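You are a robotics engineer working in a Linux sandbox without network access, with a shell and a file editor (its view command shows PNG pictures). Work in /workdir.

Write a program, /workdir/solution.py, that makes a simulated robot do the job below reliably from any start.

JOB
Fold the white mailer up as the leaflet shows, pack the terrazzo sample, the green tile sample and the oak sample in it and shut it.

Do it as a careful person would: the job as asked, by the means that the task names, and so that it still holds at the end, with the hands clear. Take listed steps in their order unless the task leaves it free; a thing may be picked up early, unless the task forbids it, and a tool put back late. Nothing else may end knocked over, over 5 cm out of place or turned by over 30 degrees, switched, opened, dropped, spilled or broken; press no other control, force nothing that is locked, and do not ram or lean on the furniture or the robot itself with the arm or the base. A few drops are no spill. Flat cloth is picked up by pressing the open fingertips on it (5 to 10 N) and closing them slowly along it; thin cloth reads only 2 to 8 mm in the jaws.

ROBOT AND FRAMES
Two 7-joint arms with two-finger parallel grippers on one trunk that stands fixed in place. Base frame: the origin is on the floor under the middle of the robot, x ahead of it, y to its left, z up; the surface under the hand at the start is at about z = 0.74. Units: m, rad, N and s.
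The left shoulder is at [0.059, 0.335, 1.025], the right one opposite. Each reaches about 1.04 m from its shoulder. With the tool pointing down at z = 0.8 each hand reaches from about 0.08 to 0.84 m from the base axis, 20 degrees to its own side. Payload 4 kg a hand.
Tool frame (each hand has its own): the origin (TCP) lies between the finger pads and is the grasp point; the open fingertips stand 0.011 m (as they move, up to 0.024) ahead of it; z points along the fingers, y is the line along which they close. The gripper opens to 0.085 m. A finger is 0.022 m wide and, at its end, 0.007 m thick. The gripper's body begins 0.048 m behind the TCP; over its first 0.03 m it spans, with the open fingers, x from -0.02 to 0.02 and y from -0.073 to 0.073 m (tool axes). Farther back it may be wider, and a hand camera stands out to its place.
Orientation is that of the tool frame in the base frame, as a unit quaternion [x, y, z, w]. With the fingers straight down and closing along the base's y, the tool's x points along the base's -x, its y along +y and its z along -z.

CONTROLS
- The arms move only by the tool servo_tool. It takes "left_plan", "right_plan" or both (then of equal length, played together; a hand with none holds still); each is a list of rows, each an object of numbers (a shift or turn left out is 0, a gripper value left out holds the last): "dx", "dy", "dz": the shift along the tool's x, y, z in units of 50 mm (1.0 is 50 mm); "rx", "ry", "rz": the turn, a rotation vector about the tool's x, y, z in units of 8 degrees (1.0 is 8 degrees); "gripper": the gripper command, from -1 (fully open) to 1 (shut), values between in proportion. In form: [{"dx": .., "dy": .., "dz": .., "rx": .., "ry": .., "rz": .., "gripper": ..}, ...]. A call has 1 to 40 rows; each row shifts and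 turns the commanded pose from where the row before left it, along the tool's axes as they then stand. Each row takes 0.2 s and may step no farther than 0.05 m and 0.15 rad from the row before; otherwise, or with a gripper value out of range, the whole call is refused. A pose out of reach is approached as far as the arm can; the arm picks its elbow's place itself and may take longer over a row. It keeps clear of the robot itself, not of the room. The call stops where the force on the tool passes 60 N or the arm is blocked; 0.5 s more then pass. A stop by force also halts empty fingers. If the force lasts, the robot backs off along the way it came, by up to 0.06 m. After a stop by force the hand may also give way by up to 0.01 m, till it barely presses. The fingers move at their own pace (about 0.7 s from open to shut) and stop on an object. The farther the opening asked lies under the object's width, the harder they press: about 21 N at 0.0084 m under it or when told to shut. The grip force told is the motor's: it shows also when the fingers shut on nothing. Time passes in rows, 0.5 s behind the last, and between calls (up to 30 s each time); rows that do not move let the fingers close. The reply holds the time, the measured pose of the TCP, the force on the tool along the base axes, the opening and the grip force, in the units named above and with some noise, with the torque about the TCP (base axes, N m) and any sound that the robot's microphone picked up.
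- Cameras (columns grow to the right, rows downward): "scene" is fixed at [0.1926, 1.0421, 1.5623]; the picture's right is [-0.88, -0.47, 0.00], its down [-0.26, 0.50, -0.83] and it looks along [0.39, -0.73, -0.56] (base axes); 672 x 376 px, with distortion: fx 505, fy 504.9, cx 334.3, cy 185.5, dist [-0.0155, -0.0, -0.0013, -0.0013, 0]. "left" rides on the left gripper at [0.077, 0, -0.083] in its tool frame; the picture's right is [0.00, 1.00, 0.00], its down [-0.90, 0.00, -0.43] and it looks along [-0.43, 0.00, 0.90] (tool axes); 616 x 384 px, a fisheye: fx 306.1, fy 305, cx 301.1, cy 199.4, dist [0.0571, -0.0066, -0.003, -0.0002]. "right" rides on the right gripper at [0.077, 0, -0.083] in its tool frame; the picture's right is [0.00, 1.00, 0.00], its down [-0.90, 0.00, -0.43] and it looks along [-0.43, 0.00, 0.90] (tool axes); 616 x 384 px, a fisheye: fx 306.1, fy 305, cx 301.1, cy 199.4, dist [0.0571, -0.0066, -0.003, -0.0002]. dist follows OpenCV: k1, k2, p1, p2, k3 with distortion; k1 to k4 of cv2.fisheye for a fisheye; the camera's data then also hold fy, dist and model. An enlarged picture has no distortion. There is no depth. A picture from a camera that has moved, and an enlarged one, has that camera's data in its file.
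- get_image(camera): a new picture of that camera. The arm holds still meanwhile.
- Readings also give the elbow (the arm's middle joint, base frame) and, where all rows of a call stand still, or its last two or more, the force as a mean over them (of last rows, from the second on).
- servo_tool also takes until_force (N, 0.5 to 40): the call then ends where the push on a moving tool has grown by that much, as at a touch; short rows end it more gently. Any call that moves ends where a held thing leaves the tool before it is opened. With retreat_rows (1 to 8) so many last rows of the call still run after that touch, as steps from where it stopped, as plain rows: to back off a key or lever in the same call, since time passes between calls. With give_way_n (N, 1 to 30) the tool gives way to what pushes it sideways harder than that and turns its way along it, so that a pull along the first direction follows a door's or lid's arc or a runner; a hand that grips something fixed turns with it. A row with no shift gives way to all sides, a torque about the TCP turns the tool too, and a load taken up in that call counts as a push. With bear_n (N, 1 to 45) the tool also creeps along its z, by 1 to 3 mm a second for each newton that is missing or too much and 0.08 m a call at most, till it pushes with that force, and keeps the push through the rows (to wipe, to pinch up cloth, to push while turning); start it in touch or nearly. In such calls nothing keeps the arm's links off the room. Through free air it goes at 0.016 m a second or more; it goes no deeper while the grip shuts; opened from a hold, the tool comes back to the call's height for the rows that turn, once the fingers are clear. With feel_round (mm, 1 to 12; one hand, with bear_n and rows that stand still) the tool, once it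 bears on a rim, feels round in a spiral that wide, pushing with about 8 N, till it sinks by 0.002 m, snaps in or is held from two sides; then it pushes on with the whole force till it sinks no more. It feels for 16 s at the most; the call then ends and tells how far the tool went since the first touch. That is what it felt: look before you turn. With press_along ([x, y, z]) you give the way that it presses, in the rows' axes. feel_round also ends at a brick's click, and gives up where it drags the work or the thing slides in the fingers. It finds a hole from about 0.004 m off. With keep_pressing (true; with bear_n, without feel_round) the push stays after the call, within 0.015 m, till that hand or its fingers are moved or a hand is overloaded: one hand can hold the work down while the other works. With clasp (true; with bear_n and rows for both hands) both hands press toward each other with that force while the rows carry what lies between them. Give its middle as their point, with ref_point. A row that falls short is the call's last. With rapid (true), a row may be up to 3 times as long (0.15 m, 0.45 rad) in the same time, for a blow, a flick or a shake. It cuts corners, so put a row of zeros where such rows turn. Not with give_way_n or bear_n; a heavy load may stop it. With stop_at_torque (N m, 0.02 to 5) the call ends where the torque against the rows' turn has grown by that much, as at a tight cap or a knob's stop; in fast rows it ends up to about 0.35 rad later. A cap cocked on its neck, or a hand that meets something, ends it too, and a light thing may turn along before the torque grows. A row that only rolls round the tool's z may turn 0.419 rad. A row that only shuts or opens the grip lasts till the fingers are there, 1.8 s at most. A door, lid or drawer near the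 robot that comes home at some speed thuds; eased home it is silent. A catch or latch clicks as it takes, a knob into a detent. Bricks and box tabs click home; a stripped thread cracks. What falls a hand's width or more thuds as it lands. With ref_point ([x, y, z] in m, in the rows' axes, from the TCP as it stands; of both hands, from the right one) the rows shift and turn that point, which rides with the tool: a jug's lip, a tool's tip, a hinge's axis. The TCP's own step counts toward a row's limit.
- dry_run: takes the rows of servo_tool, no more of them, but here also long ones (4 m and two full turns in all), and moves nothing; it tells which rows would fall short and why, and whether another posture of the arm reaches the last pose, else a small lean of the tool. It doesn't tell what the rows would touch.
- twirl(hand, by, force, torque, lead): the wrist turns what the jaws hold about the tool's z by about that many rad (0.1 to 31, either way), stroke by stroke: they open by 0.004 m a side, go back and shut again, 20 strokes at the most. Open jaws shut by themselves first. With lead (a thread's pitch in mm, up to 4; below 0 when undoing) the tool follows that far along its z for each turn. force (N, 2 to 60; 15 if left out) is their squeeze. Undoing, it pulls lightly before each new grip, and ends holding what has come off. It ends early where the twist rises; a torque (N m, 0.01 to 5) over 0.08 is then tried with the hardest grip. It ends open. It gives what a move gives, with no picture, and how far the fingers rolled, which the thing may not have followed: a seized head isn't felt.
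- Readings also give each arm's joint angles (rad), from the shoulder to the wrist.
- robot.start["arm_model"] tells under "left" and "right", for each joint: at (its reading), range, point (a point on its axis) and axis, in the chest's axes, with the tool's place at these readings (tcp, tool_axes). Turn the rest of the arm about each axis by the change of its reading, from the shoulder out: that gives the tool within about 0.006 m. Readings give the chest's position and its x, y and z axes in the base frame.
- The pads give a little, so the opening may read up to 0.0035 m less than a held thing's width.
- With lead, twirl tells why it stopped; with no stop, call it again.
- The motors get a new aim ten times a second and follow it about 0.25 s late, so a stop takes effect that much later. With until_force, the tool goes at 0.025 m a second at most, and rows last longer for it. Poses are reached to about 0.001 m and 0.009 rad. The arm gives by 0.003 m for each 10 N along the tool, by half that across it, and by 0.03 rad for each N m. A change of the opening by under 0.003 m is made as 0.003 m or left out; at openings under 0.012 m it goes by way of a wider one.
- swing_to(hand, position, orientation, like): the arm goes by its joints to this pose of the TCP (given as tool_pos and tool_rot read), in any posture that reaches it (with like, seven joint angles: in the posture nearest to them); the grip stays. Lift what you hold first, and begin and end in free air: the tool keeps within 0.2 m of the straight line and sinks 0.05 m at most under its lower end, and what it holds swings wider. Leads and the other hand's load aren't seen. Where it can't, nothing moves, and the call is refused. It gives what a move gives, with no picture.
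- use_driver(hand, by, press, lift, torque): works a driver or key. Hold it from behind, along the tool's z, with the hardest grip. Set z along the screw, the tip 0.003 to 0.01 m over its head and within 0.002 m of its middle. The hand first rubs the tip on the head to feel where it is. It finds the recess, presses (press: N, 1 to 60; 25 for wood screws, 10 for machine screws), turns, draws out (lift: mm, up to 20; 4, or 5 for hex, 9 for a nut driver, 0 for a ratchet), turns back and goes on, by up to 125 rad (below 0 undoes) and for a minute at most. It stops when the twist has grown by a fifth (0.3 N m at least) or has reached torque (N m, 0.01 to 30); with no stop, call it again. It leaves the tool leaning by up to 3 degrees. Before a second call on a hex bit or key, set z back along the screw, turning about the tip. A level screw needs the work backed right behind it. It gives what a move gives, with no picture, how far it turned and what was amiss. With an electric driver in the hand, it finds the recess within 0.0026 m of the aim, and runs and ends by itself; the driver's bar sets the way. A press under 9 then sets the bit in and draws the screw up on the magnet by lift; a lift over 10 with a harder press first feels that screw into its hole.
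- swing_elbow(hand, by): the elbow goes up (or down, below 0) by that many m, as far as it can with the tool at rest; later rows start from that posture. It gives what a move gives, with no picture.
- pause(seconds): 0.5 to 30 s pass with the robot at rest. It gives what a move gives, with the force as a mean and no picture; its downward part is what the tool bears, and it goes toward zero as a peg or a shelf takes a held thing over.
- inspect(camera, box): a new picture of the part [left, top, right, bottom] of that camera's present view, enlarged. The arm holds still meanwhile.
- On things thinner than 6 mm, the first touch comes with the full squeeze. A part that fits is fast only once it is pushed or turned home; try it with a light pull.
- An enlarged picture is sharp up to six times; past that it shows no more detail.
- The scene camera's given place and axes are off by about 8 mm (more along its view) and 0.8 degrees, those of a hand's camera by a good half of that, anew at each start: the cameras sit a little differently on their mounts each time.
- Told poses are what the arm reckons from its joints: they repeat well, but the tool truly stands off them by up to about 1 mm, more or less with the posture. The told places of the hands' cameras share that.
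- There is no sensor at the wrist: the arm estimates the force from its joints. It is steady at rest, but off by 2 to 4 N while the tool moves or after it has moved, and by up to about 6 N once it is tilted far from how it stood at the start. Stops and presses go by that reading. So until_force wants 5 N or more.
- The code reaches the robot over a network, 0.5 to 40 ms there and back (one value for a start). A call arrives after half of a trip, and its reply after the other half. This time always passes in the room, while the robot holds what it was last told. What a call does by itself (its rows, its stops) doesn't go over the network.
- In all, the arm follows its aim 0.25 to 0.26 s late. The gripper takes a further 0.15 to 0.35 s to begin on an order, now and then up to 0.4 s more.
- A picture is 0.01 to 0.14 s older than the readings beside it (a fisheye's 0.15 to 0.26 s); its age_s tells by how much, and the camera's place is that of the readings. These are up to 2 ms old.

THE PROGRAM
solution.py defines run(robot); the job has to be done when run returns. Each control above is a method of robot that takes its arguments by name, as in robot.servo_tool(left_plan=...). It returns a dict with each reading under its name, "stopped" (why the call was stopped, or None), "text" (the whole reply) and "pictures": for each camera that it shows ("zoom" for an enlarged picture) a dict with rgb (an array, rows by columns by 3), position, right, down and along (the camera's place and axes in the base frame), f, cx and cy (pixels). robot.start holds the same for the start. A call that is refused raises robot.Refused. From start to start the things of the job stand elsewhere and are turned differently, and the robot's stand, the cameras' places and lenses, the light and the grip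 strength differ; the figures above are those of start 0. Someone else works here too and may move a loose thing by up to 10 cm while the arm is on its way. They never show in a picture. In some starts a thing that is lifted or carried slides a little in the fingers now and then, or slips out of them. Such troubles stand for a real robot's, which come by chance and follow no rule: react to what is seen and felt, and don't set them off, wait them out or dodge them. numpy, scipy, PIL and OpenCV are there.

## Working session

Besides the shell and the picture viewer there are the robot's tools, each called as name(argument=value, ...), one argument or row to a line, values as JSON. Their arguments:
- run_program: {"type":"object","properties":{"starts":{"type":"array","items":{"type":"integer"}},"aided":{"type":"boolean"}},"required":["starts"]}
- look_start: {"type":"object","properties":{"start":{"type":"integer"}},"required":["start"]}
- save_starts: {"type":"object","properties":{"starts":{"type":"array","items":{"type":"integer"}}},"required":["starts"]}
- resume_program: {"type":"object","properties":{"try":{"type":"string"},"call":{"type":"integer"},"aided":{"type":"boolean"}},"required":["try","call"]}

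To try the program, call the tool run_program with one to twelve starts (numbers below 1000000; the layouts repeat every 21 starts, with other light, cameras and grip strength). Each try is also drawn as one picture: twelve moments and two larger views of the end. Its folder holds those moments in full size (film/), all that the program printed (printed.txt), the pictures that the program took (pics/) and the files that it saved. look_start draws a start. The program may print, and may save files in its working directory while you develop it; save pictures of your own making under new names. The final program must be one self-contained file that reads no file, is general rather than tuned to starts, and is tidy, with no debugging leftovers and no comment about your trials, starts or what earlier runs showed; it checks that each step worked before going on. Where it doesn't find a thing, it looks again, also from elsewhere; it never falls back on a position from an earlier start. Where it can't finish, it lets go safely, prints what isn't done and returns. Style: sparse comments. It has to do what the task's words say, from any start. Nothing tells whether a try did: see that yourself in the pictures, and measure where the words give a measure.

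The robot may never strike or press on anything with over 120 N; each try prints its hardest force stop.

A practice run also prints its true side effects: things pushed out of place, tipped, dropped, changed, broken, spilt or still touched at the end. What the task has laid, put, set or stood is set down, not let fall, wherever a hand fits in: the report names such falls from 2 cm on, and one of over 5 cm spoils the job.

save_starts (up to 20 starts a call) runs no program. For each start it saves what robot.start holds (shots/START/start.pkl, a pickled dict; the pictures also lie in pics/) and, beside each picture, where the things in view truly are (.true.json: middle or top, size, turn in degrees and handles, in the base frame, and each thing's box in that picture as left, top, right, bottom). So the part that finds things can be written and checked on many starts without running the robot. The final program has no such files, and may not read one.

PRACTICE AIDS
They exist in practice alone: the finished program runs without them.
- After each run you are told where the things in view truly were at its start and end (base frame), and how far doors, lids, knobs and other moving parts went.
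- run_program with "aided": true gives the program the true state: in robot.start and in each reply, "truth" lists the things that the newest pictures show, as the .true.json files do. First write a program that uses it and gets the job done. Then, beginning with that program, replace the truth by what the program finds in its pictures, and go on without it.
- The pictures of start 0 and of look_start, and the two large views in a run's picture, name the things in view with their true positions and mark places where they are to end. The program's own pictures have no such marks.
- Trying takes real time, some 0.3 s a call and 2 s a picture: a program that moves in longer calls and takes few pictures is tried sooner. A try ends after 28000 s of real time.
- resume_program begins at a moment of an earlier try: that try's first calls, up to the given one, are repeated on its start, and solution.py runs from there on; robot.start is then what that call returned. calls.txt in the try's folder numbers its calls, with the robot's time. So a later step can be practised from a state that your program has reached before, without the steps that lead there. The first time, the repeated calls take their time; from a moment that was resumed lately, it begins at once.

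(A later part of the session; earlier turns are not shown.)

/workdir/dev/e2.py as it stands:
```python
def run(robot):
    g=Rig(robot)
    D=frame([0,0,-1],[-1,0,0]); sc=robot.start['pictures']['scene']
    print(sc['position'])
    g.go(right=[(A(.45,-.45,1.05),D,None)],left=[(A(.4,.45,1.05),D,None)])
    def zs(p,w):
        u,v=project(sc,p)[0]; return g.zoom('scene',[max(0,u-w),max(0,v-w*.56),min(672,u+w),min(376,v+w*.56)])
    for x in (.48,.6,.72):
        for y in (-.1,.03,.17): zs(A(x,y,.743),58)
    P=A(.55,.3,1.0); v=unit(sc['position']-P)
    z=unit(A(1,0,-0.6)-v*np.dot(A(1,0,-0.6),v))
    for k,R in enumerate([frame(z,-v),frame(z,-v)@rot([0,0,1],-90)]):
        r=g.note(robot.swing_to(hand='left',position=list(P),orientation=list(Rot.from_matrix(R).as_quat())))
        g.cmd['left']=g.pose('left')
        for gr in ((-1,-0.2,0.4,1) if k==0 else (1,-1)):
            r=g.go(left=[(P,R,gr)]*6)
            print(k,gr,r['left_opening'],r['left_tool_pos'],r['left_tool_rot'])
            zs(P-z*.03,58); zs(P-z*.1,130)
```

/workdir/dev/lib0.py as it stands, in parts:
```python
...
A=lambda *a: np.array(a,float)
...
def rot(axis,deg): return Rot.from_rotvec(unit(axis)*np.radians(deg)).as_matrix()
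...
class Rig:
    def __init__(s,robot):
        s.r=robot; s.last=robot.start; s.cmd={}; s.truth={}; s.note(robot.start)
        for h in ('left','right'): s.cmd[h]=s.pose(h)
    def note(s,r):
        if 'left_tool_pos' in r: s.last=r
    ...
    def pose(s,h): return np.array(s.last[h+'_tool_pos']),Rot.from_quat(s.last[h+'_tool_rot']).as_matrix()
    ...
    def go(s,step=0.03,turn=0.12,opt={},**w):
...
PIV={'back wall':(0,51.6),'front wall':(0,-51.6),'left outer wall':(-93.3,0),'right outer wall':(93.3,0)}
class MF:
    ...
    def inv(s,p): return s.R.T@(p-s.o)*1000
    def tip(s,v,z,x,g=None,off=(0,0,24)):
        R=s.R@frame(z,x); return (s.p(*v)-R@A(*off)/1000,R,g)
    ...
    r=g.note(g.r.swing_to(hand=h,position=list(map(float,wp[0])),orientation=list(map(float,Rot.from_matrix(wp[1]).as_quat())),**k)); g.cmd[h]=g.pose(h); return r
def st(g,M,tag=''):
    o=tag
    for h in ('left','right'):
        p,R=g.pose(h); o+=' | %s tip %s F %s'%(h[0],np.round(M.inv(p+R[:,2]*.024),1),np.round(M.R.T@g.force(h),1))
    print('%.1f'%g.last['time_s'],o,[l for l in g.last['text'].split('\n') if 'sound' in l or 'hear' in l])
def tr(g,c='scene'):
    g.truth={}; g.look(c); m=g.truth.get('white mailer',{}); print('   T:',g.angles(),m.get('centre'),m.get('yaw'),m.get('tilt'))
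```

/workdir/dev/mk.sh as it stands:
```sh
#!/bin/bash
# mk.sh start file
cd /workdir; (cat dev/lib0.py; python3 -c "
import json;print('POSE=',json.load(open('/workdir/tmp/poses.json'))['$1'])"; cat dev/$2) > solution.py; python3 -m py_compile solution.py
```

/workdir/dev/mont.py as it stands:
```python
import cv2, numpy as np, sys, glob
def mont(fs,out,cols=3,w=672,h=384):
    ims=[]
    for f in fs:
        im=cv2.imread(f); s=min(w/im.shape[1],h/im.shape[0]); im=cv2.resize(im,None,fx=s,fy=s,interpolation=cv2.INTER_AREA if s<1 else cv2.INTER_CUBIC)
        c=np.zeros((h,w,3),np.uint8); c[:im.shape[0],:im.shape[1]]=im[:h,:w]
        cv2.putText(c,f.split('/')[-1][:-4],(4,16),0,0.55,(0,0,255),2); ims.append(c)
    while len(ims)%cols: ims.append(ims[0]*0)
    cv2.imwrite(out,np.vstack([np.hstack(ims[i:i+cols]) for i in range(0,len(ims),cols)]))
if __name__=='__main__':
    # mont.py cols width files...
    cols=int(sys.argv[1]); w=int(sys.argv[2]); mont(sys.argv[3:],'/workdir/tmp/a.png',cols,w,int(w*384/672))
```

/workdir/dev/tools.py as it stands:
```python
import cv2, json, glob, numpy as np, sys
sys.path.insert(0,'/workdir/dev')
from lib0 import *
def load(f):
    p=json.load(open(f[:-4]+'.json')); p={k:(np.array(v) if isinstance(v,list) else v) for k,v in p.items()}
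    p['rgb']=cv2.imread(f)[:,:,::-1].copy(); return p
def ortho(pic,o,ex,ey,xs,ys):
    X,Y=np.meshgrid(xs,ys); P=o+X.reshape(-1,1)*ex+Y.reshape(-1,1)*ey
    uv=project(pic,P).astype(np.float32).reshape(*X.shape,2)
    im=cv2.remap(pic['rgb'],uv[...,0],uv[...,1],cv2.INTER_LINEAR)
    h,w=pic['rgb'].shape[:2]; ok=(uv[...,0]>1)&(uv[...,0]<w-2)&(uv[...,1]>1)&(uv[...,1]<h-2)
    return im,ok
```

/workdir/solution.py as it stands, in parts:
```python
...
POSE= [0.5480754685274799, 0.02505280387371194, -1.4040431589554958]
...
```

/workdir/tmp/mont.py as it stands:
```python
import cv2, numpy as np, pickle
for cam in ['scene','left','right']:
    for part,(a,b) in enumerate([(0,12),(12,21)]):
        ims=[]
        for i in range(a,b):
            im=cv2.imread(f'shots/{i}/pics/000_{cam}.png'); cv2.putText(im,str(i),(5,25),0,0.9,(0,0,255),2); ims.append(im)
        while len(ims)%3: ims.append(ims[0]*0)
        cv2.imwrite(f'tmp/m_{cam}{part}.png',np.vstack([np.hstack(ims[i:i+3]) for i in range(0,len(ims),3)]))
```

```bash
cd /workdir; python3 - <<'E'
s=open('/workdir/dev/lib0.py').read()
s=s.replace("def st(g,M,tag=''):","""_log=open('log.txt','w') if __name__!='lib0' else None
def print(*a):
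    _log.write(' '.join(map(str,a))+'\\n'); _log.flush()
def st(g,M,tag='',hs=('left','right'),off=(0,0,24)):""").replace("""    for h in ('left','right'):
        p,R=g.pose(h); o+=' | %s tip %s F %s'%(h[0],np.round(M.inv(p+R[:,2]*.024),1)""","""    for h in hs:
        p,R=g.pose(h); o+=' | %s tip %s F %s'%(h[0],np.round(M.inv(p+R@A(*off)/1000),1)""")
s=s.replace(",[l for l in g.last['text'].split('\\n') if 'sound' in l or 'hear' in l])",",*[l for l in g.last['text'].split('\\n') if 'sound' in l or 'hear' in l])")
s=s.replace("if __name__!='lib0' else None\ndef print(*a):\n    _log.write(' '.join(map(str,a))+'\\n'); _log.flush()","if __name__!='lib0' else __import__('sys').stdout\ndef print(*a):\n    _log.write(' '.join(map(str,a))+'\\n'); _log.flush()")
open('/workdir/dev/lib0.py','w').write(s)
E
cat > dev/e5.py <<'E'
def run(robot):
    g=Rig(robot)
    M=MF(*POSE)
    hz=(0.6,0.1,-0.8); off=(0,-42.5,11)
    def f(y,z,lean=10): return M.tip((50,y,z),(0,np.sin(np.radians(lean)),-np.cos(np.radians(lean))),(-1,0,0),-1,off)
    S=lambda t: st(g,M,t,('right',),off)
    g.go(left=[M.tip((-80,30,100),hz,(0,-1,0),1)],right=[f(-140,100)])
    g.go(left=[M.tip((-70,35,15),hz,(0,-1,0),1)],right=[f(-135,10)]); st(g,M,'above')
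    g.go(left=[M.tip((-70,35,-6),hz,(0,-1,0),1)],step=.005); st(g,M,'hold')
    for lean,z0,pre in ((10,.5,3),(10,.5,6),(20,1,6)):
        g.go(right=[f(-126,12,lean),f(-126,z0,lean),f(-122,z0,lean)],step=.005); S('near')
        g.go(right=[f(-120.3+pre,z0,lean)],step=.002); S('push')
        for z in (3,6,12):
            g.go(right=[f(-51.6-np.sqrt(68.7**2-z*z)+pre,z0+z,lean)],step=.0015); S('z%d'%z); tr(g,'right')
        if g.truth['front wall']['now']>6: break
    else: return
    for a in (15,20,30,45,60,75,90):
        r=66.4; t=np.radians(a)
        g.go(right=[f(-51.6-r*np.cos(t),1+r*np.sin(t)*.8,lean)],step=.003); S('a%d'%a)
        if a in (30,60,90): tr(g,'right')
    g.go(right=[f(-110,55,lean)],step=.01); tr(g,'right'); 
    robot.pause(seconds=10); tr(g,'right')
E
dev/mk.sh 9 e5.py
```

```text
(no output)
```

run_program(
  starts=[9],
  aided=true,
)

```text
start 9: the program ran to its end; ended at 27 s after 27 calls; force stops 0; side effects: sample box is still touched; picture: runs/009_start9/film.png
truly, at the start (base frame, m): white mailer middle [0.548, 0.025, 0.741], turned -80.0 degrees; terrazzo sample middle [0.817, -0.083, 0.748], turned -52.0 degrees; white mailer inside top [0.552, 0.026, 0.743], turned -80.0 degrees; green tile sample middle [0.689, -0.208, 0.748], turned 152.0 degrees; oak sample middle [0.757, 0.349, 0.748], turned 42.0 degrees; white mailer right inner wall middle [0.581, -0.175, 0.741], turned to 0.0 degrees (shut 90.0, open 0.0); white mailer right wall top middle [0.575, -0.139, 0.741], turned to -0.0 degrees (shut 90.0, open 0.0); white mailer right front ear middle [0.483, -0.1, 0.741], turned to -0.0 degrees (shut 90.0, open 0.0); white mailer left front ear middle [0.446, 0.122, 0.741], turned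 to -0.0 degrees (shut 90.0, open 0.0); white mailer right outer wall middle [0.569, -0.101, 0.741], turned to -0.0 degrees (shut 90.0, open 0.0); white mailer left outer wall middle [0.527, 0.151, 0.741], turned to -0.0 degrees (shut 90.0, open 0.0); white mailer left wall top middle [0.521, 0.188, 0.741], turned to 0.0 degrees (shut 90.0, open 0.0); white mailer left inner wall middle [0.514, 0.225, 0.741], turned to 0.0 degrees (shut 90.0, open 0.0); white mailer front wall middle [0.463, 0.011, 0.741], turned to 0.0 degrees (shut 90.0, open 0.0); white mailer right back ear middle [0.65, -0.072, 0.741], turned to 0.0 degrees (shut 90.0, open 0.0); white mailer left back ear middle [0.613, 0.15, 0.741], turned to 0.0 degrees (shut 90.0, open 0.0)
truly, at the end (base frame, m): white mailer middle [0.55, 0.024, 0.741], turned -80.0 degrees; terrazzo sample middle [0.819, -0.083, 0.748], turned -53.0 degrees; white mailer inside top [0.554, 0.025, 0.743], turned -80.0 degrees; green tile sample middle [0.691, -0.209, 0.748], turned 152.0 degrees; oak sample middle [0.757, 0.349, 0.748], turned 42.0 degrees; white mailer left outer wall middle [0.527, 0.15, 0.742], turned to 0.0 degrees (shut 90.0, open 0.0); white mailer front wall middle [0.466, 0.009, 0.742], turned to 0.7 degrees (shut 90.0, open 0.0); white mailer left back ear middle [0.613, 0.15, 0.742], turned to 0.0 degrees (shut 90.0, open 0.0); white mailer right front ear middle [0.487, -0.102, 0.742], turned to 0.0 degrees (shut 90.0, open 0.0); white mailer left wall top middle [0.521, 0.187, 0.742], turned to -0.0 degrees (shut 90.0, open 0.0); white mailer back wall middle [0.635, 0.039, 0.741], turned to 0.0 degrees (shut 90.0, open 0.0); white mailer right outer wall middle [0.572, -0.102, 0.742], turned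 to 0.0 degrees (shut 90.0, open 0.0); white mailer left front ear middle [0.447, 0.12, 0.742], turned to 0.0 degrees (shut 90.0, open 0.0); white mailer left inner wall middle [0.514, 0.224, 0.742], turned to -0.0 degrees (shut 90.0, open 0.0); white mailer left lid wing middle [0.698, 0.16, 0.742], turned to 0.0 degrees (shut 90.0, open 0.0); white mailer right wall top middle [0.579, -0.139, 0.742], turned to -0.0 degrees (shut 90.0, open 0.0)
truly, parts that move: white mailer right inner wall turns from 90 (shut) to 0 (open) degrees: 0 at the start, 0 to 0 on the way, 0 at the end; white mailer right wall top turns from 90 (shut) to 0 (open) degrees: -0 at the start, -0 to -0 on the way, -0 at the end; white mailer right front ear turns from 90 (shut) to 0 (open) degrees: -0 at the start, -0 to -0 on the way, 0 at the end; white mailer left front ear turns from 90 (shut) to 0 (open) degrees: -0 at the start, -0 to -0 on the way, 0 at the end; white mailer right outer wall turns from 90 (shut) to 0 (open) degrees: -0 at the start, -0 to -0 on the way, 0 at the end; white mailer left outer wall turns from 90 (shut) to 0 (open) degrees: -0 at the start, -0 to -0 on the way, 0 at the end; white mailer left wall top turns from 90 (shut) to 0 (open) degrees: 0 at the start, 0 to 0 on the way, -0 at the end; white mailer left inner wall turns from 90 (shut) to 0 (open) degrees: 0 at the start, 0 to 0 on the way, -0 at the end
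```

```bash
cd /workdir; cat $(ls -d runs/* | tail -1)/log.txt || ls -R $(ls -d runs/* | tail -1) | head
```

```text
4.3 above | l tip [-69.9  34.6  14.9] F [ 2.  -0.2 -0.1] | r tip [ 49.4 -91.6   5.1] F [ 1.9 -1.2 -1. ]
5.8 hold | l tip [-70.   34.8   4.6] F [-1.9 -3.9 19.7] | r tip [ 49.3 -91.9   5.1] F [ 2.3 -0.9 -0.5]
7.5 near | r tip [  49.4 -122.6    0.9] F [ 2.8 -1.4 -0.4]
8.6 push | r tip [  49.9 -119.7    0.6] F [ 1.8 -1.8  1.2]
9.7 z3 | r tip [  50.5 -119.2    3. ] F [ 2.7 -1.5 -1.6]
   T: FW=2.1 [0.549, 0.025, 0.741] -80.0 0
11.0 z6 | r tip [  50.  -117.9    7. ] F [ 1.8  1.3 -0.6]
   T: FW=0.9 [0.549, 0.025, 0.741] -80.0 0
12.6 z12 | r tip [  49.9 -116.6   12.8] F [ 2.5  1.1 -1.3]
   T: FW=0.9 [0.549, 0.025, 0.741] -80.0 0
14.5 near | r tip [  50.  -123.1    0.8] F [ 1.2 -1.9 -0.2]
15.8 push | r tip [  49.6 -119.1    0.6] F [ 2.1 -5.1  1.8]
16.9 z3 | r tip [  50.5 -118.     2.2] F [ 2.  -5.5  1.4]
   T: FW=1.9 [0.549, 0.024, 0.741] -80.0 0
18.1 z6 | r tip [  50.6 -117.8    4.7] F [ 3.  -4.9 -2.1]
   T: FW=4.1 [0.549, 0.024, 0.741] -80.0 0
19.6 z12 | r tip [  49.9 -113.9   12.3] F [1.4 0.7 0. ]
   T:  [0.55, 0.024, 0.741] -80.0 0
21.8 near | r tip [  49.4 -123.1    2. ] F [3.6 0.1 0.7]
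23.2 push | r tip [  49.6 -117.2    1.7] F [ 2.8 -4.7  0.7]
24.3 z3 | r tip [  49.7 -117.2    3. ] F [ 2.5 -2.7 -0.2]
   T: FW=1.6 [0.55, 0.024, 0.741] -80.0 0
25.4 z6 | r tip [  49.9 -117.1    6.4] F [ 1.  -2.2 -2.6]
   T: FW=3.9 [0.55, 0.024, 0.741] -80.0 0
27.0 z12 | r tip [  49.8 -114.2   13. ] F [ 1.7  0.5 -0.7]
   T: FW=0.7 [0.55, 0.024, 0.741] -80.0 0
```

```bash
cd /workdir; cat > dev/e5.py <<'E'
def run(robot):
    g=Rig(robot)
    M=MF(*POSE)
    hz=(0.6,0.1,-0.8); off=(0,-42.5,11)
    def f(y,z,lean=10): return M.tip((30,y,z),(0,np.sin(np.radians(lean)),-np.cos(np.radians(lean))),(-1,0,0),-1,off)
    S=lambda t: st(g,M,t,('right',),off)
    g.go(left=[M.tip((-80,30,100),hz,(0,-1,0),1)],right=[f(-140,100)])
    g.go(left=[M.tip((-70,30,15),hz,(0,-1,0),1)],right=[f(-135,10)]); st(g,M,'above')
    g.go(left=[M.tip((-70,30,-12),hz,(0,-1,0),1)],step=.005); st(g,M,'hold')
    for lean,z0,pre in ((8,.3,10),(8,.3,15)):
        g.go(right=[f(-126,12,lean),f(-126,z0,lean),f(-122,z0,lean)],step=.005); S('near')
        g.go(right=[f(-120.3+pre,z0,lean)],step=.003); st(g,M,'push')
        r=68.7-pre
        g.go(right=[f(-51.6-68.7*np.cos(t)+pre,z0+68.7*np.sin(t),lean) for t in np.radians([4,8,13,18,24,30])],step=.01); S('30'); tr(g,'right')
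        if g.truth['front wall']['now']>6: break
    else: return
    g.go(right=[f(-130,25,lean)],step=.005); tr(g,'right')
    for a in (45,60,75,90,105,120):
        t=np.radians(a); r=45
        g.go(right=[f(-125,3,20),f(-110,3,20)]+[f(-51.6-r*np.cos(u)-1.5*np.sin(u),1.5+r*np.sin(u),20+max(0,np.degrees(u)-90)*0) for u in np.linspace(.1,t,6)],step=.01); S('a%d'%a); tr(g,'right')
        g.go(right=[f(-130,45,20)],step=.01); tr(g,'right')
    robot.pause(seconds=20); tr(g,'right')
E
dev/mk.sh 9 e5.py; cat > dev/l <<'E'
#!/bin/bash
cd /workdir; cat $(ls -d runs/* | tail -1)/log.txt
E
chmod +x dev/l
```

```text
(no output)
```

run_program(
  starts=[9],
  aided=true,
)

```text
start 9: the program ran to its end; ended at 77 s after 39 calls; force stops 0; side effects: sample box is still touched; picture: runs/010_start9/film.png
truly, at the start (base frame, m): white mailer middle [0.548, 0.025, 0.741], turned -80.0 degrees; terrazzo sample middle [0.817, -0.083, 0.748], turned -52.0 degrees; white mailer inside top [0.552, 0.026, 0.743], turned -80.0 degrees; green tile sample middle [0.689, -0.208, 0.748], turned 152.0 degrees; oak sample middle [0.757, 0.349, 0.748], turned 42.0 degrees; white mailer right inner wall middle [0.581, -0.175, 0.741], turned to 0.0 degrees (shut 90.0, open 0.0); white mailer right wall top middle [0.575, -0.139, 0.741], turned to -0.0 degrees (shut 90.0, open 0.0); white mailer right front ear middle [0.483, -0.1, 0.741], turned to -0.0 degrees (shut 90.0, open 0.0); white mailer left front ear middle [0.446, 0.122, 0.741], turned to -0.0 degrees (shut 90.0, open 0.0); white mailer right outer wall middle [0.569, -0.101, 0.741], turned to -0.0 degrees (shut 90.0, open 0.0); white mailer left outer wall middle [0.527, 0.151, 0.741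], turned to -0.0 degrees (shut 90.0, open 0.0); white mailer left wall top middle [0.521, 0.188, 0.741], turned to 0.0 degrees (shut 90.0, open 0.0); white mailer left inner wall middle [0.514, 0.225, 0.741], turned to 0.0 degrees (shut 90.0, open 0.0); white mailer front wall middle [0.463, 0.011, 0.741], turned to 0.0 degrees (shut 90.0, open 0.0); white mailer right back ear middle [0.65, -0.072, 0.741], turned to 0.0 degrees (shut 90.0, open 0.0); white mailer left back ear middle [0.613, 0.15, 0.741], turned to 0.0 degrees (shut 90.0, open 0.0)
truly, at the end (base frame, m): white mailer middle [0.559, 0.024, 0.741], turned -77.0 degrees; terrazzo sample middle [0.829, -0.082, 0.748], turned -61.0 degrees; white mailer inside top [0.563, 0.025, 0.743], turned -77.0 degrees; green tile sample middle [0.709, -0.212, 0.748], turned 151.0 degrees; oak sample middle [0.757, 0.349, 0.748], turned 42.0 degrees; white mailer front wall middle [0.487, 0.007, 0.767], turned to 48.4 degrees (shut 90.0, open 0.0); white mailer left outer wall middle [0.53, 0.148, 0.742], turned to 0.0 degrees (shut 90.0, open 0.0); white mailer left back ear middle [0.615, 0.153, 0.742], turned to 0.0 degrees (shut 90.0, open 0.0); white mailer left wall top middle [0.521, 0.185, 0.742], turned to -0.0 degrees (shut 90.0, open 0.0); white mailer back wall middle [0.643, 0.044, 0.741], turned to 0.0 degrees (shut 90.0, open 0.0); white mailer left front ear middle [0.462, 0.117, 0.766], turned to 0.0 degrees (shut 90.0, open 0.0); white mailer right front ear middle [0.514, -0.103, 0.766], turned to 0.0 degrees (shut 90.0, open 0.0); white mailer left inner wall middle [0.512, 0.221, 0.742], turned to -0.0 degrees (shut 90.0, open 0.0); white mailer left lid wing middle [0.7, 0.168, 0.742],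 turned to 0.0 degrees (shut 90.0, open 0.0); white mailer right outer wall middle [0.589, -0.101, 0.742], turned to -0.0 degrees (shut 90.0, open 0.0); white mailer lid middle [0.725, 0.063, 0.742], turned to -0.0 degrees (shut 90.0, open 0.0)
truly, parts that move: white mailer right inner wall turns from 90 (shut) to 0 (open) degrees: 0 at the start, 0 to 0 on the way, 0 at the end; white mailer right wall top turns from 90 (shut) to 0 (open) degrees: -0 at the start, -0 to 0.1 on the way, 0.1 at the end; white mailer right front ear turns from 90 (shut) to 0 (open) degrees: -0 at the start, -0 to -0 on the way, 0 at the end; white mailer left front ear turns from 90 (shut) to 0 (open) degrees: -0 at the start, -0 to -0 on the way, 0 at the end; white mailer right outer wall turns from 90 (shut) to 0 (open) degrees: -0 at the start, -0 to -0 on the way, -0 at the end; white mailer left outer wall turns from 90 (shut) to 0 (open) degrees: -0 at the start, -0 to -0 on the way, 0 at the end; white mailer left wall top turns from 90 (shut) to 0 (open) degrees: 0 at the start, 0 to 0 on the way, -0 at the end; white mailer left inner wall turns from 90 (shut) to 0 (open) degrees: 0 at the start, 0 to 0 on the way, -0 at the end
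```

```bash
/workdir/dev/l
```

```text
4.4 above | l tip [-70.1  29.4  14.8] F [ 1.6 -0.2 -0.1] | r tip [ 29.3 -91.4   4.2] F [1.5 0.  0.3]
6.1 hold | l tip [-69.2  29.9   4.9] F [-4.3 -7.1 30.5] | r tip [ 29.3 -91.9   5. ] F [ 1.4 -0.   0.1]
8.6 near | r tip [  29.8 -122.3    0.5] F [ 2.  -0.3 -0.1]
9.9 push | l tip [-69.   31.2   4.7] F [-3.9 -5.4 30.1] | r tip [ 30.9 -73.8  -7.5] F [  3.  -10.3   4.1]
11.6 30 | r tip [  29.8 -100.9   34.5] F [ 2.9  1.1 -1.5]
   T:  [0.552, 0.024, 0.741] -79.0 0
14.4 near | r tip [  30.3 -122.1    0.5] F [ 1.  -2.4  0.8]
16.1 push | l tip [-68.4  33.2   4.7] F [-2.2 -2.9 29.5] | r tip [ 30.8 -69.6  -7.5] F [  5.7 -15.3   3.4]
17.8 30 | r tip [  32.7 -102.7   32. ] F [  4.9 -10.2  -0.8]
   T: FW=27.3 [0.556, 0.024, 0.741] -78.0 0
   T: FW=7.7 [0.556, 0.024, 0.741] -78.0 0
22.8 a45 | r tip [ 30.4 -89.3  31.4] F [ 4.5 -7.1 -0.8]
   T: FW=38.8 [0.559, 0.024, 0.741] -77.0 0
   T: FW=14.6 [0.559, 0.024, 0.741] -77.0 0
28.4 a60 | r tip [ 28.8 -79.   39.7] F [ 1.6 -5.7 -0.8]
   T: FW=50.3 [0.559, 0.024, 0.741] -77.0 0
   T: FW=21.3 [0.559, 0.024, 0.741] -77.0 0
34.5 a75 | r tip [ 29.  -66.7  45.5] F [ 0.4 -3.5  0.7]
   T: FW=61.7 [0.559, 0.024, 0.741] -77.0 0
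   T: FW=27.9 [0.559, 0.024, 0.741] -77.0 0
40.8 a90 | r tip [ 29.3 -55.4  46.7] F [ 3.9 -4.7  0.9]
   T: FW=71.8 [0.559, 0.024, 0.741] -77.0 0
   T: FW=33.3 [0.559, 0.024, 0.741] -77.0 0
47.3 a105 | r tip [ 29.5 -43.8  46.2] F [ 2.8 -4.3  2.4]
   T: FW=85.4 [0.559, 0.024, 0.741] -77.0 0
   T: FW=40.5 [0.559, 0.024, 0.741] -77.0 0
54.0 a120 | r tip [ 29.3 -32.1  42.2] F [ 2.5 -3.2  3.6]
   T: FW=100.4 [0.559, 0.024, 0.741] -77.0 0
   T: FW=48.5 [0.559, 0.024, 0.741] -77.0 0
   T: FW=48.4 [0.559, 0.024, 0.741] -77.0 0
```

```bash
cd /workdir; cat >> dev/lib0.py <<'E'
def fitM(g):
    # mailer pose from truth of base-attached pivots
    T=g.truth; P=[(0,0),(0,3.8)]; Q=[T['white mailer']['centre'][:2],T['inside']['top'][:2]] if 'inside' in T else [T['white mailer']['centre'][:2]]*2
    for k,v in PIV.items():
        if k in T: P.append(v); Q.append(T[k]['pivot'][:2])
    P=np.array(P)/1000; Q=np.array(Q); p=P-P.mean(0); q=Q-Q.mean(0)
    a=np.radians(T['white mailer']['yaw'])
    if len(P)>3:
        b=np.arctan2((p[:,0]*q[:,1]-p[:,1]*q[:,0]).sum(),(p*q).sum()); a+=np.clip((b-a+np.pi)%(2*np.pi)-np.pi,-.008,.008)
    t=Q.mean(0)-rot([0,0,1],np.degrees(a))[:2,:2]@P.mean(0)
    return MF(t[0],t[1],a)
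E
cat > dev/e6.py <<'E'
def run(robot):
    g=Rig(robot); tr(g,'right'); M=fitM(g)
    hz=(0.6,-0.1,-0.8)
    g.go(left=[M.tip((-70,30,20),hz,(0,-1,0),1),M.tip((-70,70,20),hz,(0,-1,0),1),M.tip((-70,70,-6),hz,(0,-1,0),1)],step=.01)
    def f(y,z,lean=20): return M.tip((30,y,z),(0,np.sin(np.radians(lean)),-np.cos(np.radians(lean))),(-1,0,0),1)
    g.go(right=[f(-135,45)]*5)
    def arc(a0,a1,r=55,d=7): return [f(-51.6-r*np.cos(u)-d*np.sin(u),1.5+r*np.sin(u)-d*np.cos(u),20) for u in np.radians(np.linspace(a0,a1,8))]
    for a,t in ((100,0),(100,25),(120,0),(140,0),(160,0),(175,0),(175,25)):
        g.go(right=arc(45,a),step=.015); st(g,M,'a%d'%a); tr(g,'right')
        if t: robot.pause(seconds=t); tr(g,'right')
        g.go(right=arc(a,45),step=.015); tr(g,'right')
    robot.pause(seconds=30); tr(g,'right')
E
dev/mk.sh 9 e6.py
```

```text
(no output)
```

resume_program(
  try="runs/010_start9",
  call=39,
  aided=true,
)

```text
start 9: the program ran to its end; ended at 203 s after 37 calls; force stops 0; side effects: sample box is still touched; sample box back is still touched; picture: runs/011_start9/film.png
truly, at the start (base frame, m): white mailer middle [0.548, 0.025, 0.741], turned -80.0 degrees; terrazzo sample middle [0.817, -0.083, 0.748], turned -52.0 degrees; white mailer inside top [0.552, 0.026, 0.743], turned -80.0 degrees; green tile sample middle [0.689, -0.208, 0.748], turned 152.0 degrees; oak sample middle [0.757, 0.349, 0.748], turned 42.0 degrees; white mailer right inner wall middle [0.581, -0.175, 0.741], turned to 0.0 degrees (shut 90.0, open 0.0); white mailer right wall top middle [0.575, -0.139, 0.741], turned to -0.0 degrees (shut 90.0, open 0.0); white mailer right front ear middle [0.483, -0.1, 0.741], turned to -0.0 degrees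 (shut 90.0, open 0.0); white mailer left front ear middle [0.446, 0.122, 0.741], turned to -0.0 degrees (shut 90.0, open 0.0); white mailer right outer wall middle [0.569, -0.101, 0.741], turned to -0.0 degrees (shut 90.0, open 0.0); white mailer left outer wall middle [0.527, 0.151, 0.741], turned to -0.0 degrees (shut 90.0, open 0.0); white mailer left wall top middle [0.521, 0.188, 0.741], turned to 0.0 degrees (shut 90.0, open 0.0); white mailer left inner wall middle [0.514, 0.225, 0.741], turned to 0.0 degrees (shut 90.0, open 0.0); white mailer front wall middle [0.463, 0.011, 0.741], turned to 0.0 degrees (shut 90.0, open 0.0); white mailer right back ear middle [0.65, -0.072, 0.741], turned to 0.0 degrees (shut 90.0, open 0.0); white mailer left back ear middle [0.613, 0.15, 0.741], turned to 0.0 degrees (shut 90.0, open 0.0)
truly, at the end (base frame, m): white mailer middle [0.575, 0.031, 0.742], turned -82.0 degrees; terrazzo sample middle [0.837, -0.085, 0.748], turned -64.0 degrees; white mailer inside top [0.579, 0.032, 0.743], turned -82.0 degrees; green tile sample middle [0.709, -0.212, 0.748], turned 151.0 degrees; oak sample middle [0.757, 0.349, 0.748], turned 42.0 degrees; white mailer left back ear middle [0.643, 0.155, 0.742], turned to 0.0 degrees (shut 90.0, open 0.0); white mailer left outer wall middle [0.557, 0.158, 0.742], turned to 0.0 degrees (shut 90.0, open 0.0); white mailer front wall middle [0.527, 0.025, 0.776], turned to 95.3 degrees (shut 90.0, open 0.0); white mailer right front ear middle [0.527, -0.083, 0.776], turned to -40.6 degrees (shut 90.0, open 0.0); white mailer back wall middle [0.66, 0.043, 0.741], turned to 0.0 degrees (shut 90.0, open 0.0); white mailer left wall top middle [0.552, 0.196, 0.742], turned to -0.0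 degrees (shut 90.0, open 0.0); white mailer left front ear middle [0.498, 0.129, 0.776], turned to -40.6 degrees (shut 90.0, open 0.0); white mailer left lid wing middle [0.728, 0.161, 0.742], turned to 0.0 degrees (shut 90.0, open 0.0); white mailer left inner wall middle [0.547, 0.232, 0.742], turned to -0.0 degrees (shut 90.0, open 0.0); white mailer lid middle [0.744, 0.055, 0.742], turned to 0.3 degrees (shut 90.0, open 0.0); white mailer right outer wall middle [0.593, -0.095, 0.742], turned to -0.0 degrees (shut 90.0, open 0.0)
truly, parts that move: white mailer right inner wall turns from 90 (shut) to 0 (open) degrees: 0 at the start, 0 to 0 on the way, 0 at the end; white mailer right wall top turns from 90 (shut) to 0 (open) degrees: -0 at the start, -0 to 0.1 on the way, 0.1 at the end; white mailer right front ear turns from 90 (shut) to 0 (open) degrees: -0 at the start, -71.3 to -0 on the way, -40.6 at the end; white mailer left front ear turns from 90 (shut) to 0 (open) degrees: -0 at the start, -71.3 to -0 on the way, -40.6 at the end; white mailer right outer wall turns from 90 (shut) to 0 (open) degrees: -0 at the start, -0 to 0.4 on the way, -0 at the end; white mailer left outer wall turns from 90 (shut) to 0 (open) degrees: -0 at the start, -0 to 0.6 on the way, 0 at the end; white mailer left wall top turns from 90 (shut) to 0 (open) degrees: 0 at the start, 0 to 0 on the way, -0 at the end; white mailer left inner wall turns from 90 (shut) to 0 (open) degrees: 0 at the start, 0 to 0 on the way, -0 at the end
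```

```bash
/workdir/dev/l
```

```text
   T: FW=48.4 [0.559, 0.024, 0.741] -77.0 0
84.7 a100 | l tip [-70.7  62.9   4.5] F [ -7.7 -12.6  47.7] | r tip [ 29.6 -48.7  57.1] F [ 3.4 -2.4  1. ]
   T: BW=2.9 FW=91.3 LOW=0.6 [0.569, 0.032, 0.744] -81.0 3
   T: FW=50.3 LOW=0.6 [0.569, 0.032, 0.742] -81.0 0
89.0 a100 | l tip [-69.9  64.1   4.4] F [ -6.  -11.   46.7] | r tip [ 29.9 -48.8  57. ] F [ 4.1 -3.  -0.3]
   T: BW=2.5 FW=90.7 LOW=0.6 [0.57, 0.032, 0.744] -81.0 3
   T: BW=2.5 FW=88.0 LOW=0.6 [0.574, 0.031, 0.744] -82.0 2
   T: FW=48.6 LOW=0.6 [0.574, 0.031, 0.742] -82.0 0
118.8 a120 | l tip [-68.3  68.3   4.2] F [-2.5 -5.8 44.3] | r tip [ 30.4 -30.1  52.9] F [ 5.2 -3.   1.4]
   T: BW=0.6 FW=106.6 LOW=0.6 [0.574, 0.031, 0.742] -82.0 1
   T: FW=52.8 LOW=0.6 [0.574, 0.031, 0.742] -82.0 0
123.1 a140 | l tip [-67.9  68.7   4.3] F [-1.8 -5.6 43.9] | r tip [ 29.6 -13.4  43.7] F [ 2.8 -1.7  2.9]
   T: FW=125.7 LOW=0.6 [0.574, 0.031, 0.742] -82.0 0
   T: FW=62.7 LOW=0.6 [0.574, 0.031, 0.742] -82.0 0
128.8 a160 | l tip [-67.8  68.9   4.3] F [-1.5 -5.1 43.4] | r tip [31.  -2.3 32.9] F [ 5.  -5.5 10.8]
   T: FW=141.3 LFE=-11.4 RFE=-11.4 [0.574, 0.031, 0.741] -82.0 0
   T: FW=71.9 LFE=-1.9 RFE=-1.9 [0.574, 0.031, 0.742] -82.0 0
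135.9 a175 | l tip [-67.8  69.    4.3] F [-1.2 -4.5 43. ] | r tip [31.1  0.4 26.9] F [  7.1 -12.8  23.3]
   T: FW=148.7 LFE=-28.9 RFE=-28.9 [0.574, 0.031, 0.741] -82.0 0
   T: FW=79.0 LFE=-19.9 RFE=-19.9 [0.574, 0.031, 0.742] -82.0 0
143.0 a175 | l tip [-67.7  69.2   4.3] F [-1.2 -4.5 42.9] | r tip [31.   1.8 23.7] F [  7.1 -10.4  18.9]
   T: FW=152.5 LFE=-45.3 RFE=-45.3 [0.574, 0.031, 0.741] -82.0 0
   T: FW=159.1 LFE=-71.3 RFE=-71.3 [0.575, 0.031, 0.741] -82.0 0
   T: FW=95.4 LFE=-40.6 RFE=-40.6 [0.575, 0.031, 0.742] -82.0 0
   T: FW=95.3 LFE=-40.6 RFE=-40.6 [0.575, 0.031, 0.742] -82.0 0
```

```bash
cd /workdir; cat > dev/e6.py <<'E'
def run(robot):
    g=Rig(robot); tr(g,'right'); M=fitM(g); M0=MF(*POSE)
    hz=(0.6,0.1,-0.8)
    g.cmd['left']=M0.tip((-70,30,-12),hz,(0,-1,0),1)[:2]
    def f(y,z,lean=20): return M.tip((30,y,z),(0,np.sin(np.radians(lean)),-np.cos(np.radians(lean))),(-1,0,0),1)
    g.go(right=[f(-135,45)]*5)
    def arc(a0,a1,r=55,d=7): return [f(-51.6-r*np.cos(u)-d*np.sin(u),1.5+r*np.sin(u)-d*np.cos(u),20) for u in np.radians(np.linspace(a0,a1,8))]
    for a,t in ((140,0),(140,0),(140,0),(140,3),(140,10),(140,30),(140,30),(148,0),(148,30)):
        g.go(right=arc(45,a),step=.015); st(g,M,'a%d t%d'%(a,t),('right',)); tr(g,'right')
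        if t: robot.pause(seconds=t); tr(g,'right')
        g.go(right=arc(a,45),step=.015); tr(g,'right')
    robot.pause(seconds=30); tr(g,'right')
E
dev/mk.sh 9 e6.py
```

```text
(no output)
```

resume_program(
  try="runs/010_start9",
  call=39,
  aided=true,
)

```text
start 9: the program ran to its end; ended at 255 s after 50 calls; force stops 0; side effects: sample box is still touched; picture: runs/012_start9/film.png
truly, at the start (base frame, m): white mailer middle [0.548, 0.025, 0.741], turned -80.0 degrees; terrazzo sample middle [0.817, -0.083, 0.748], turned -52.0 degrees; white mailer inside top [0.552, 0.026, 0.743], turned -80.0 degrees; green tile sample middle [0.689, -0.208, 0.748], turned 152.0 degrees; oak sample middle [0.757, 0.349, 0.748], turned 42.0 degrees; white mailer right inner wall middle [0.581, -0.175, 0.741], turned to 0.0 degrees (shut 90.0, open 0.0); white mailer right wall top middle [0.575, -0.139, 0.741], turned to -0.0 degrees (shut 90.0, open 0.0); white mailer right front ear middle [0.483, -0.1, 0.741], turned to -0.0 degrees (shut 90.0, open 0.0); white mailer left front ear middle [0.446, 0.122, 0.741], turned to -0.0 degrees (shut 90.0, open 0.0); white mailer right outer wall middle [0.569, -0.101, 0.741], turned to -0.0 degrees (shut 90.0, open 0.0); white mailer left outer wall middle [0.527, 0.151, 0.741], turned to -0.0 degrees (shut 90.0, open 0.0); white mailer left wall top middle [0.521, 0.188, 0.741], turned to 0.0 degrees (shut 90.0, open 0.0); white mailer left inner wall middle [0.514, 0.225, 0.741], turned to 0.0 degrees (shut 90.0, open 0.0); white mailer front wall middle [0.463, 0.011, 0.741], turned to 0.0 degrees (shut 90.0, open 0.0); white mailer right back ear middle [0.65, -0.072, 0.741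], turned to 0.0 degrees (shut 90.0, open 0.0); white mailer left back ear middle [0.613, 0.15, 0.741], turned to 0.0 degrees (shut 90.0, open 0.0)
truly, at the end (base frame, m): white mailer middle [0.56, 0.024, 0.741], turned -77.0 degrees; terrazzo sample middle [0.829, -0.082, 0.748], turned -61.0 degrees; white mailer inside top [0.563, 0.025, 0.743], turned -77.0 degrees; green tile sample middle [0.71, -0.212, 0.748], turned 151.0 degrees; oak sample middle [0.757, 0.349, 0.748], turned 42.0 degrees; white mailer left outer wall middle [0.53, 0.148, 0.741], turned to 0.0 degrees (shut 90.0, open 0.0); white mailer front wall middle [0.506, 0.011, 0.775], turned to 83.7 degrees (shut 90.0, open 0.0); white mailer left back ear middle [0.615, 0.153, 0.742], turned to 0.0 degrees (shut 90.0, open 0.0); white mailer left front ear middle [0.479, 0.12, 0.774], turned to -0.6 degrees (shut 90.0, open 0.0); white mailer left wall top middle [0.521, 0.185, 0.742], turned to -0.0 degrees (shut 90.0, open 0.0); white mailer right front ear middle [0.532, -0.099, 0.774], turned to -0.6 degrees (shut 90.0, open 0.0); white mailer back wall middle [0.643, 0.044, 0.741], turned to 0.0 degrees (shut 90.0, open 0.0); white mailer left inner wall middle [0.512, 0.221, 0.742], turned to -0.0 degrees (shut 90.0, open 0.0); white mailer left lid wing middle [0.7, 0.168, 0.741], turned to 0.0 degrees (shut 90.0, open 0.0); white mailer right outer wall middle [0.589, -0.101, 0.742], turned to -0.0 degrees (shut 90.0, open 0.0); white mailer lid middle [0.725, 0.063, 0.742], turned to -0.0 degrees (shut 90.0, open 0.0)
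truly, parts that move: white mailer right inner wall turns from 90 (shut) to 0 (open) degrees: 0 at the start, 0 to 0 on the way, 0 at the end; white mailer right wall top turns from 90 (shut) to 0 (open) degrees: -0 at the start, -0 to -0 on the way, -0 at the end; white mailer right front ear turns from 90 (shut) to 0 (open) degrees: -0 at the start, -11.2 to -0 on the way, -0.6 at the end; white mailer left front ear turns from 90 (shut) to 0 (open) degrees: -0 at the start, -11.2 to -0 on the way, -0.6 at the end; white mailer right outer wall turns from 90 (shut) to 0 (open) degrees: -0 at the start, -0 to -0 on the way, -0 at the end; white mailer left outer wall turns from 90 (shut) to 0 (open) degrees: -0 at the start, -0 to -0 on the way, 0 at the end; white mailer left wall top turns from 90 (shut) to 0 (open) degrees: 0 at the start, 0 to 0 on the way, -0 at the end; white mailer left inner wall turns from 90 (shut) to 0 (open) degrees: 0 at the start, 0 to 0 on the way, -0 at the end
```

```bash
/workdir/dev/l | cut -c1-90
```

```text
   T: FW=48.4 [0.559, 0.024, 0.741] -77.0 0
81.4 a140 t0 | r tip [ 29.6 -14.9  42.7] F [ 1.6 -4.8  0.8]
   T: FW=134.6 [0.559, 0.024, 0.741] -77.0 0
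   T: FW=67.6 LFE=-0.8 RFE=-0.8 [0.559, 0.024, 0.741] -77.0 0
85.7 a140 t0 | r tip [ 29.5 -15.2  42.7] F [ 2.  -4.1  2. ]
   T: FW=134.6 LFE=-0.8 RFE=-0.8 [0.559, 0.024, 0.741] -77.0 0
   T: FW=70.8 LFE=-0.8 RFE=-0.8 [0.559, 0.024, 0.741] -77.0 0
90.1 a140 t0 | r tip [ 29.6 -15.1  42.4] F [ 2.2 -4.5  2.4]
   T: FW=135.0 LFE=-1.1 RFE=-1.1 [0.559, 0.024, 0.741] -77.0 0
   T: FW=73.1 LFE=-1.2 RFE=-1.2 [0.559, 0.024, 0.741] -77.0 0
94.4 a140 t3 | r tip [ 29.7 -14.9  42.6] F [ 2.1 -3.8  1.5]
   T: FW=134.9 LFE=-1.2 RFE=-1.2 [0.559, 0.024, 0.741] -77.0 0
   T: FW=134.3 LFE=-1.2 RFE=-1.2 [0.559, 0.024, 0.741] -77.0 0
   T: FW=78.0 LFE=-1.2 RFE=-1.2 [0.559, 0.024, 0.741] -77.0 0
102.3 a140 t10 | r tip [ 29.5 -14.7  43.2] F [ 1.5 -2.7  1.8]
   T: FW=134.7 LFE=-1.2 RFE=-1.2 [0.559, 0.024, 0.741] -77.0 0
   T: FW=134.2 LFE=-1.2 RFE=-1.2 [0.559, 0.024, 0.741] -77.0 0
   T: FW=79.4 LFE=-1.2 RFE=-1.2 [0.559, 0.024, 0.741] -77.0 0
117.1 a140 t30 | r tip [ 29.5 -14.5  42.4] F [ 0.7 -3.7  0.9]
   T: FW=135.1 LFE=-1.4 RFE=-1.4 [0.559, 0.024, 0.741] -77.0 0
   T: FW=134.7 LFE=-1.5 RFE=-1.5 [0.559, 0.024, 0.741] -77.0 0
   T: FW=79.8 LFE=-1.4 RFE=-1.4 [0.559, 0.024, 0.741] -77.0 0
152.1 a140 t30 | r tip [ 29.6 -15.4  42.3] F [ 3.5 -4.4  2.8]
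   T: FW=134.9 LFE=-1.4 RFE=-1.4 [0.559, 0.024, 0.741] -77.0 0
   T: FW=134.4 LFE=-1.4 RFE=-1.4 [0.559, 0.024, 0.741] -77.0 0
   T: FW=79.9 LFE=-1.4 RFE=-1.4 [0.559, 0.024, 0.741] -77.0 0
187.1 a148 t0 | r tip [ 29.6 -10.7  38.9] F [ 2.4 -6.3  5.1]
   T: FW=139.7 LFE=-8.0 RFE=-8.0 [0.559, 0.024, 0.741] -77.0 0
   T: FW=80.9 LFE=-0.8 RFE=-0.8 [0.559, 0.024, 0.741] -77.0 0
191.4 a148 t30 | r tip [ 29.3 -10.3  39.2] F [ 2.1 -5.2  5.4]
   T: FW=139.7 LFE=-8.2 RFE=-8.2 [0.559, 0.024, 0.741] -77.0 0
   T: FW=140.4 LFE=-11.2 RFE=-11.2 [0.56, 0.024, 0.741] -77.0 0
   T: FW=83.7 LFE=-0.7 RFE=-0.7 [0.56, 0.024, 0.741] -77.0 0
   T: FW=83.7 LFE=-0.6 RFE=-0.6 [0.56, 0.024, 0.741] -77.0 0
```

```bash
cd /workdir
python3 - <<'E'
import sys; sys.path.insert(0,'dev')
from tools import *
import pickle
ims=[]
s=.003
xs=np.arange(.25,1.25,s)[::-1]; ys=np.arange(-.6,.6,s)[::-1]
for i in range(21):
    st=pickle.load(open(f'shots/{i}/start.pkl','rb'))
    im,ok=ortho(st['pictures']['scene'],A(0,0,.742),A(0,1,0),A(1,0,0),ys,xs); im[~ok]=0
    for x in np.arange(.3,1.21,.1):
        for y in np.arange(-.5,.51,.1): cv2.circle(im,(int((.6-y)/s),int((1.25-x)/s)),1,(255,0,0) if abs(y)>.01 and abs(x-.4)>.01 and abs(x-.9)>.01 else (0,0,255),-1)
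    cv2.putText(im,str(i),(4,20),0,.7,(255,255,0),2); ims.append(im)
ims+= [ims[0]*0]*4
cv2.imwrite('tmp/a.png',np.vstack([np.hstack(ims[i:i+5]) for i in range(0,25,5)])[:,:,::-1])
E
```

```text
(no output)
```

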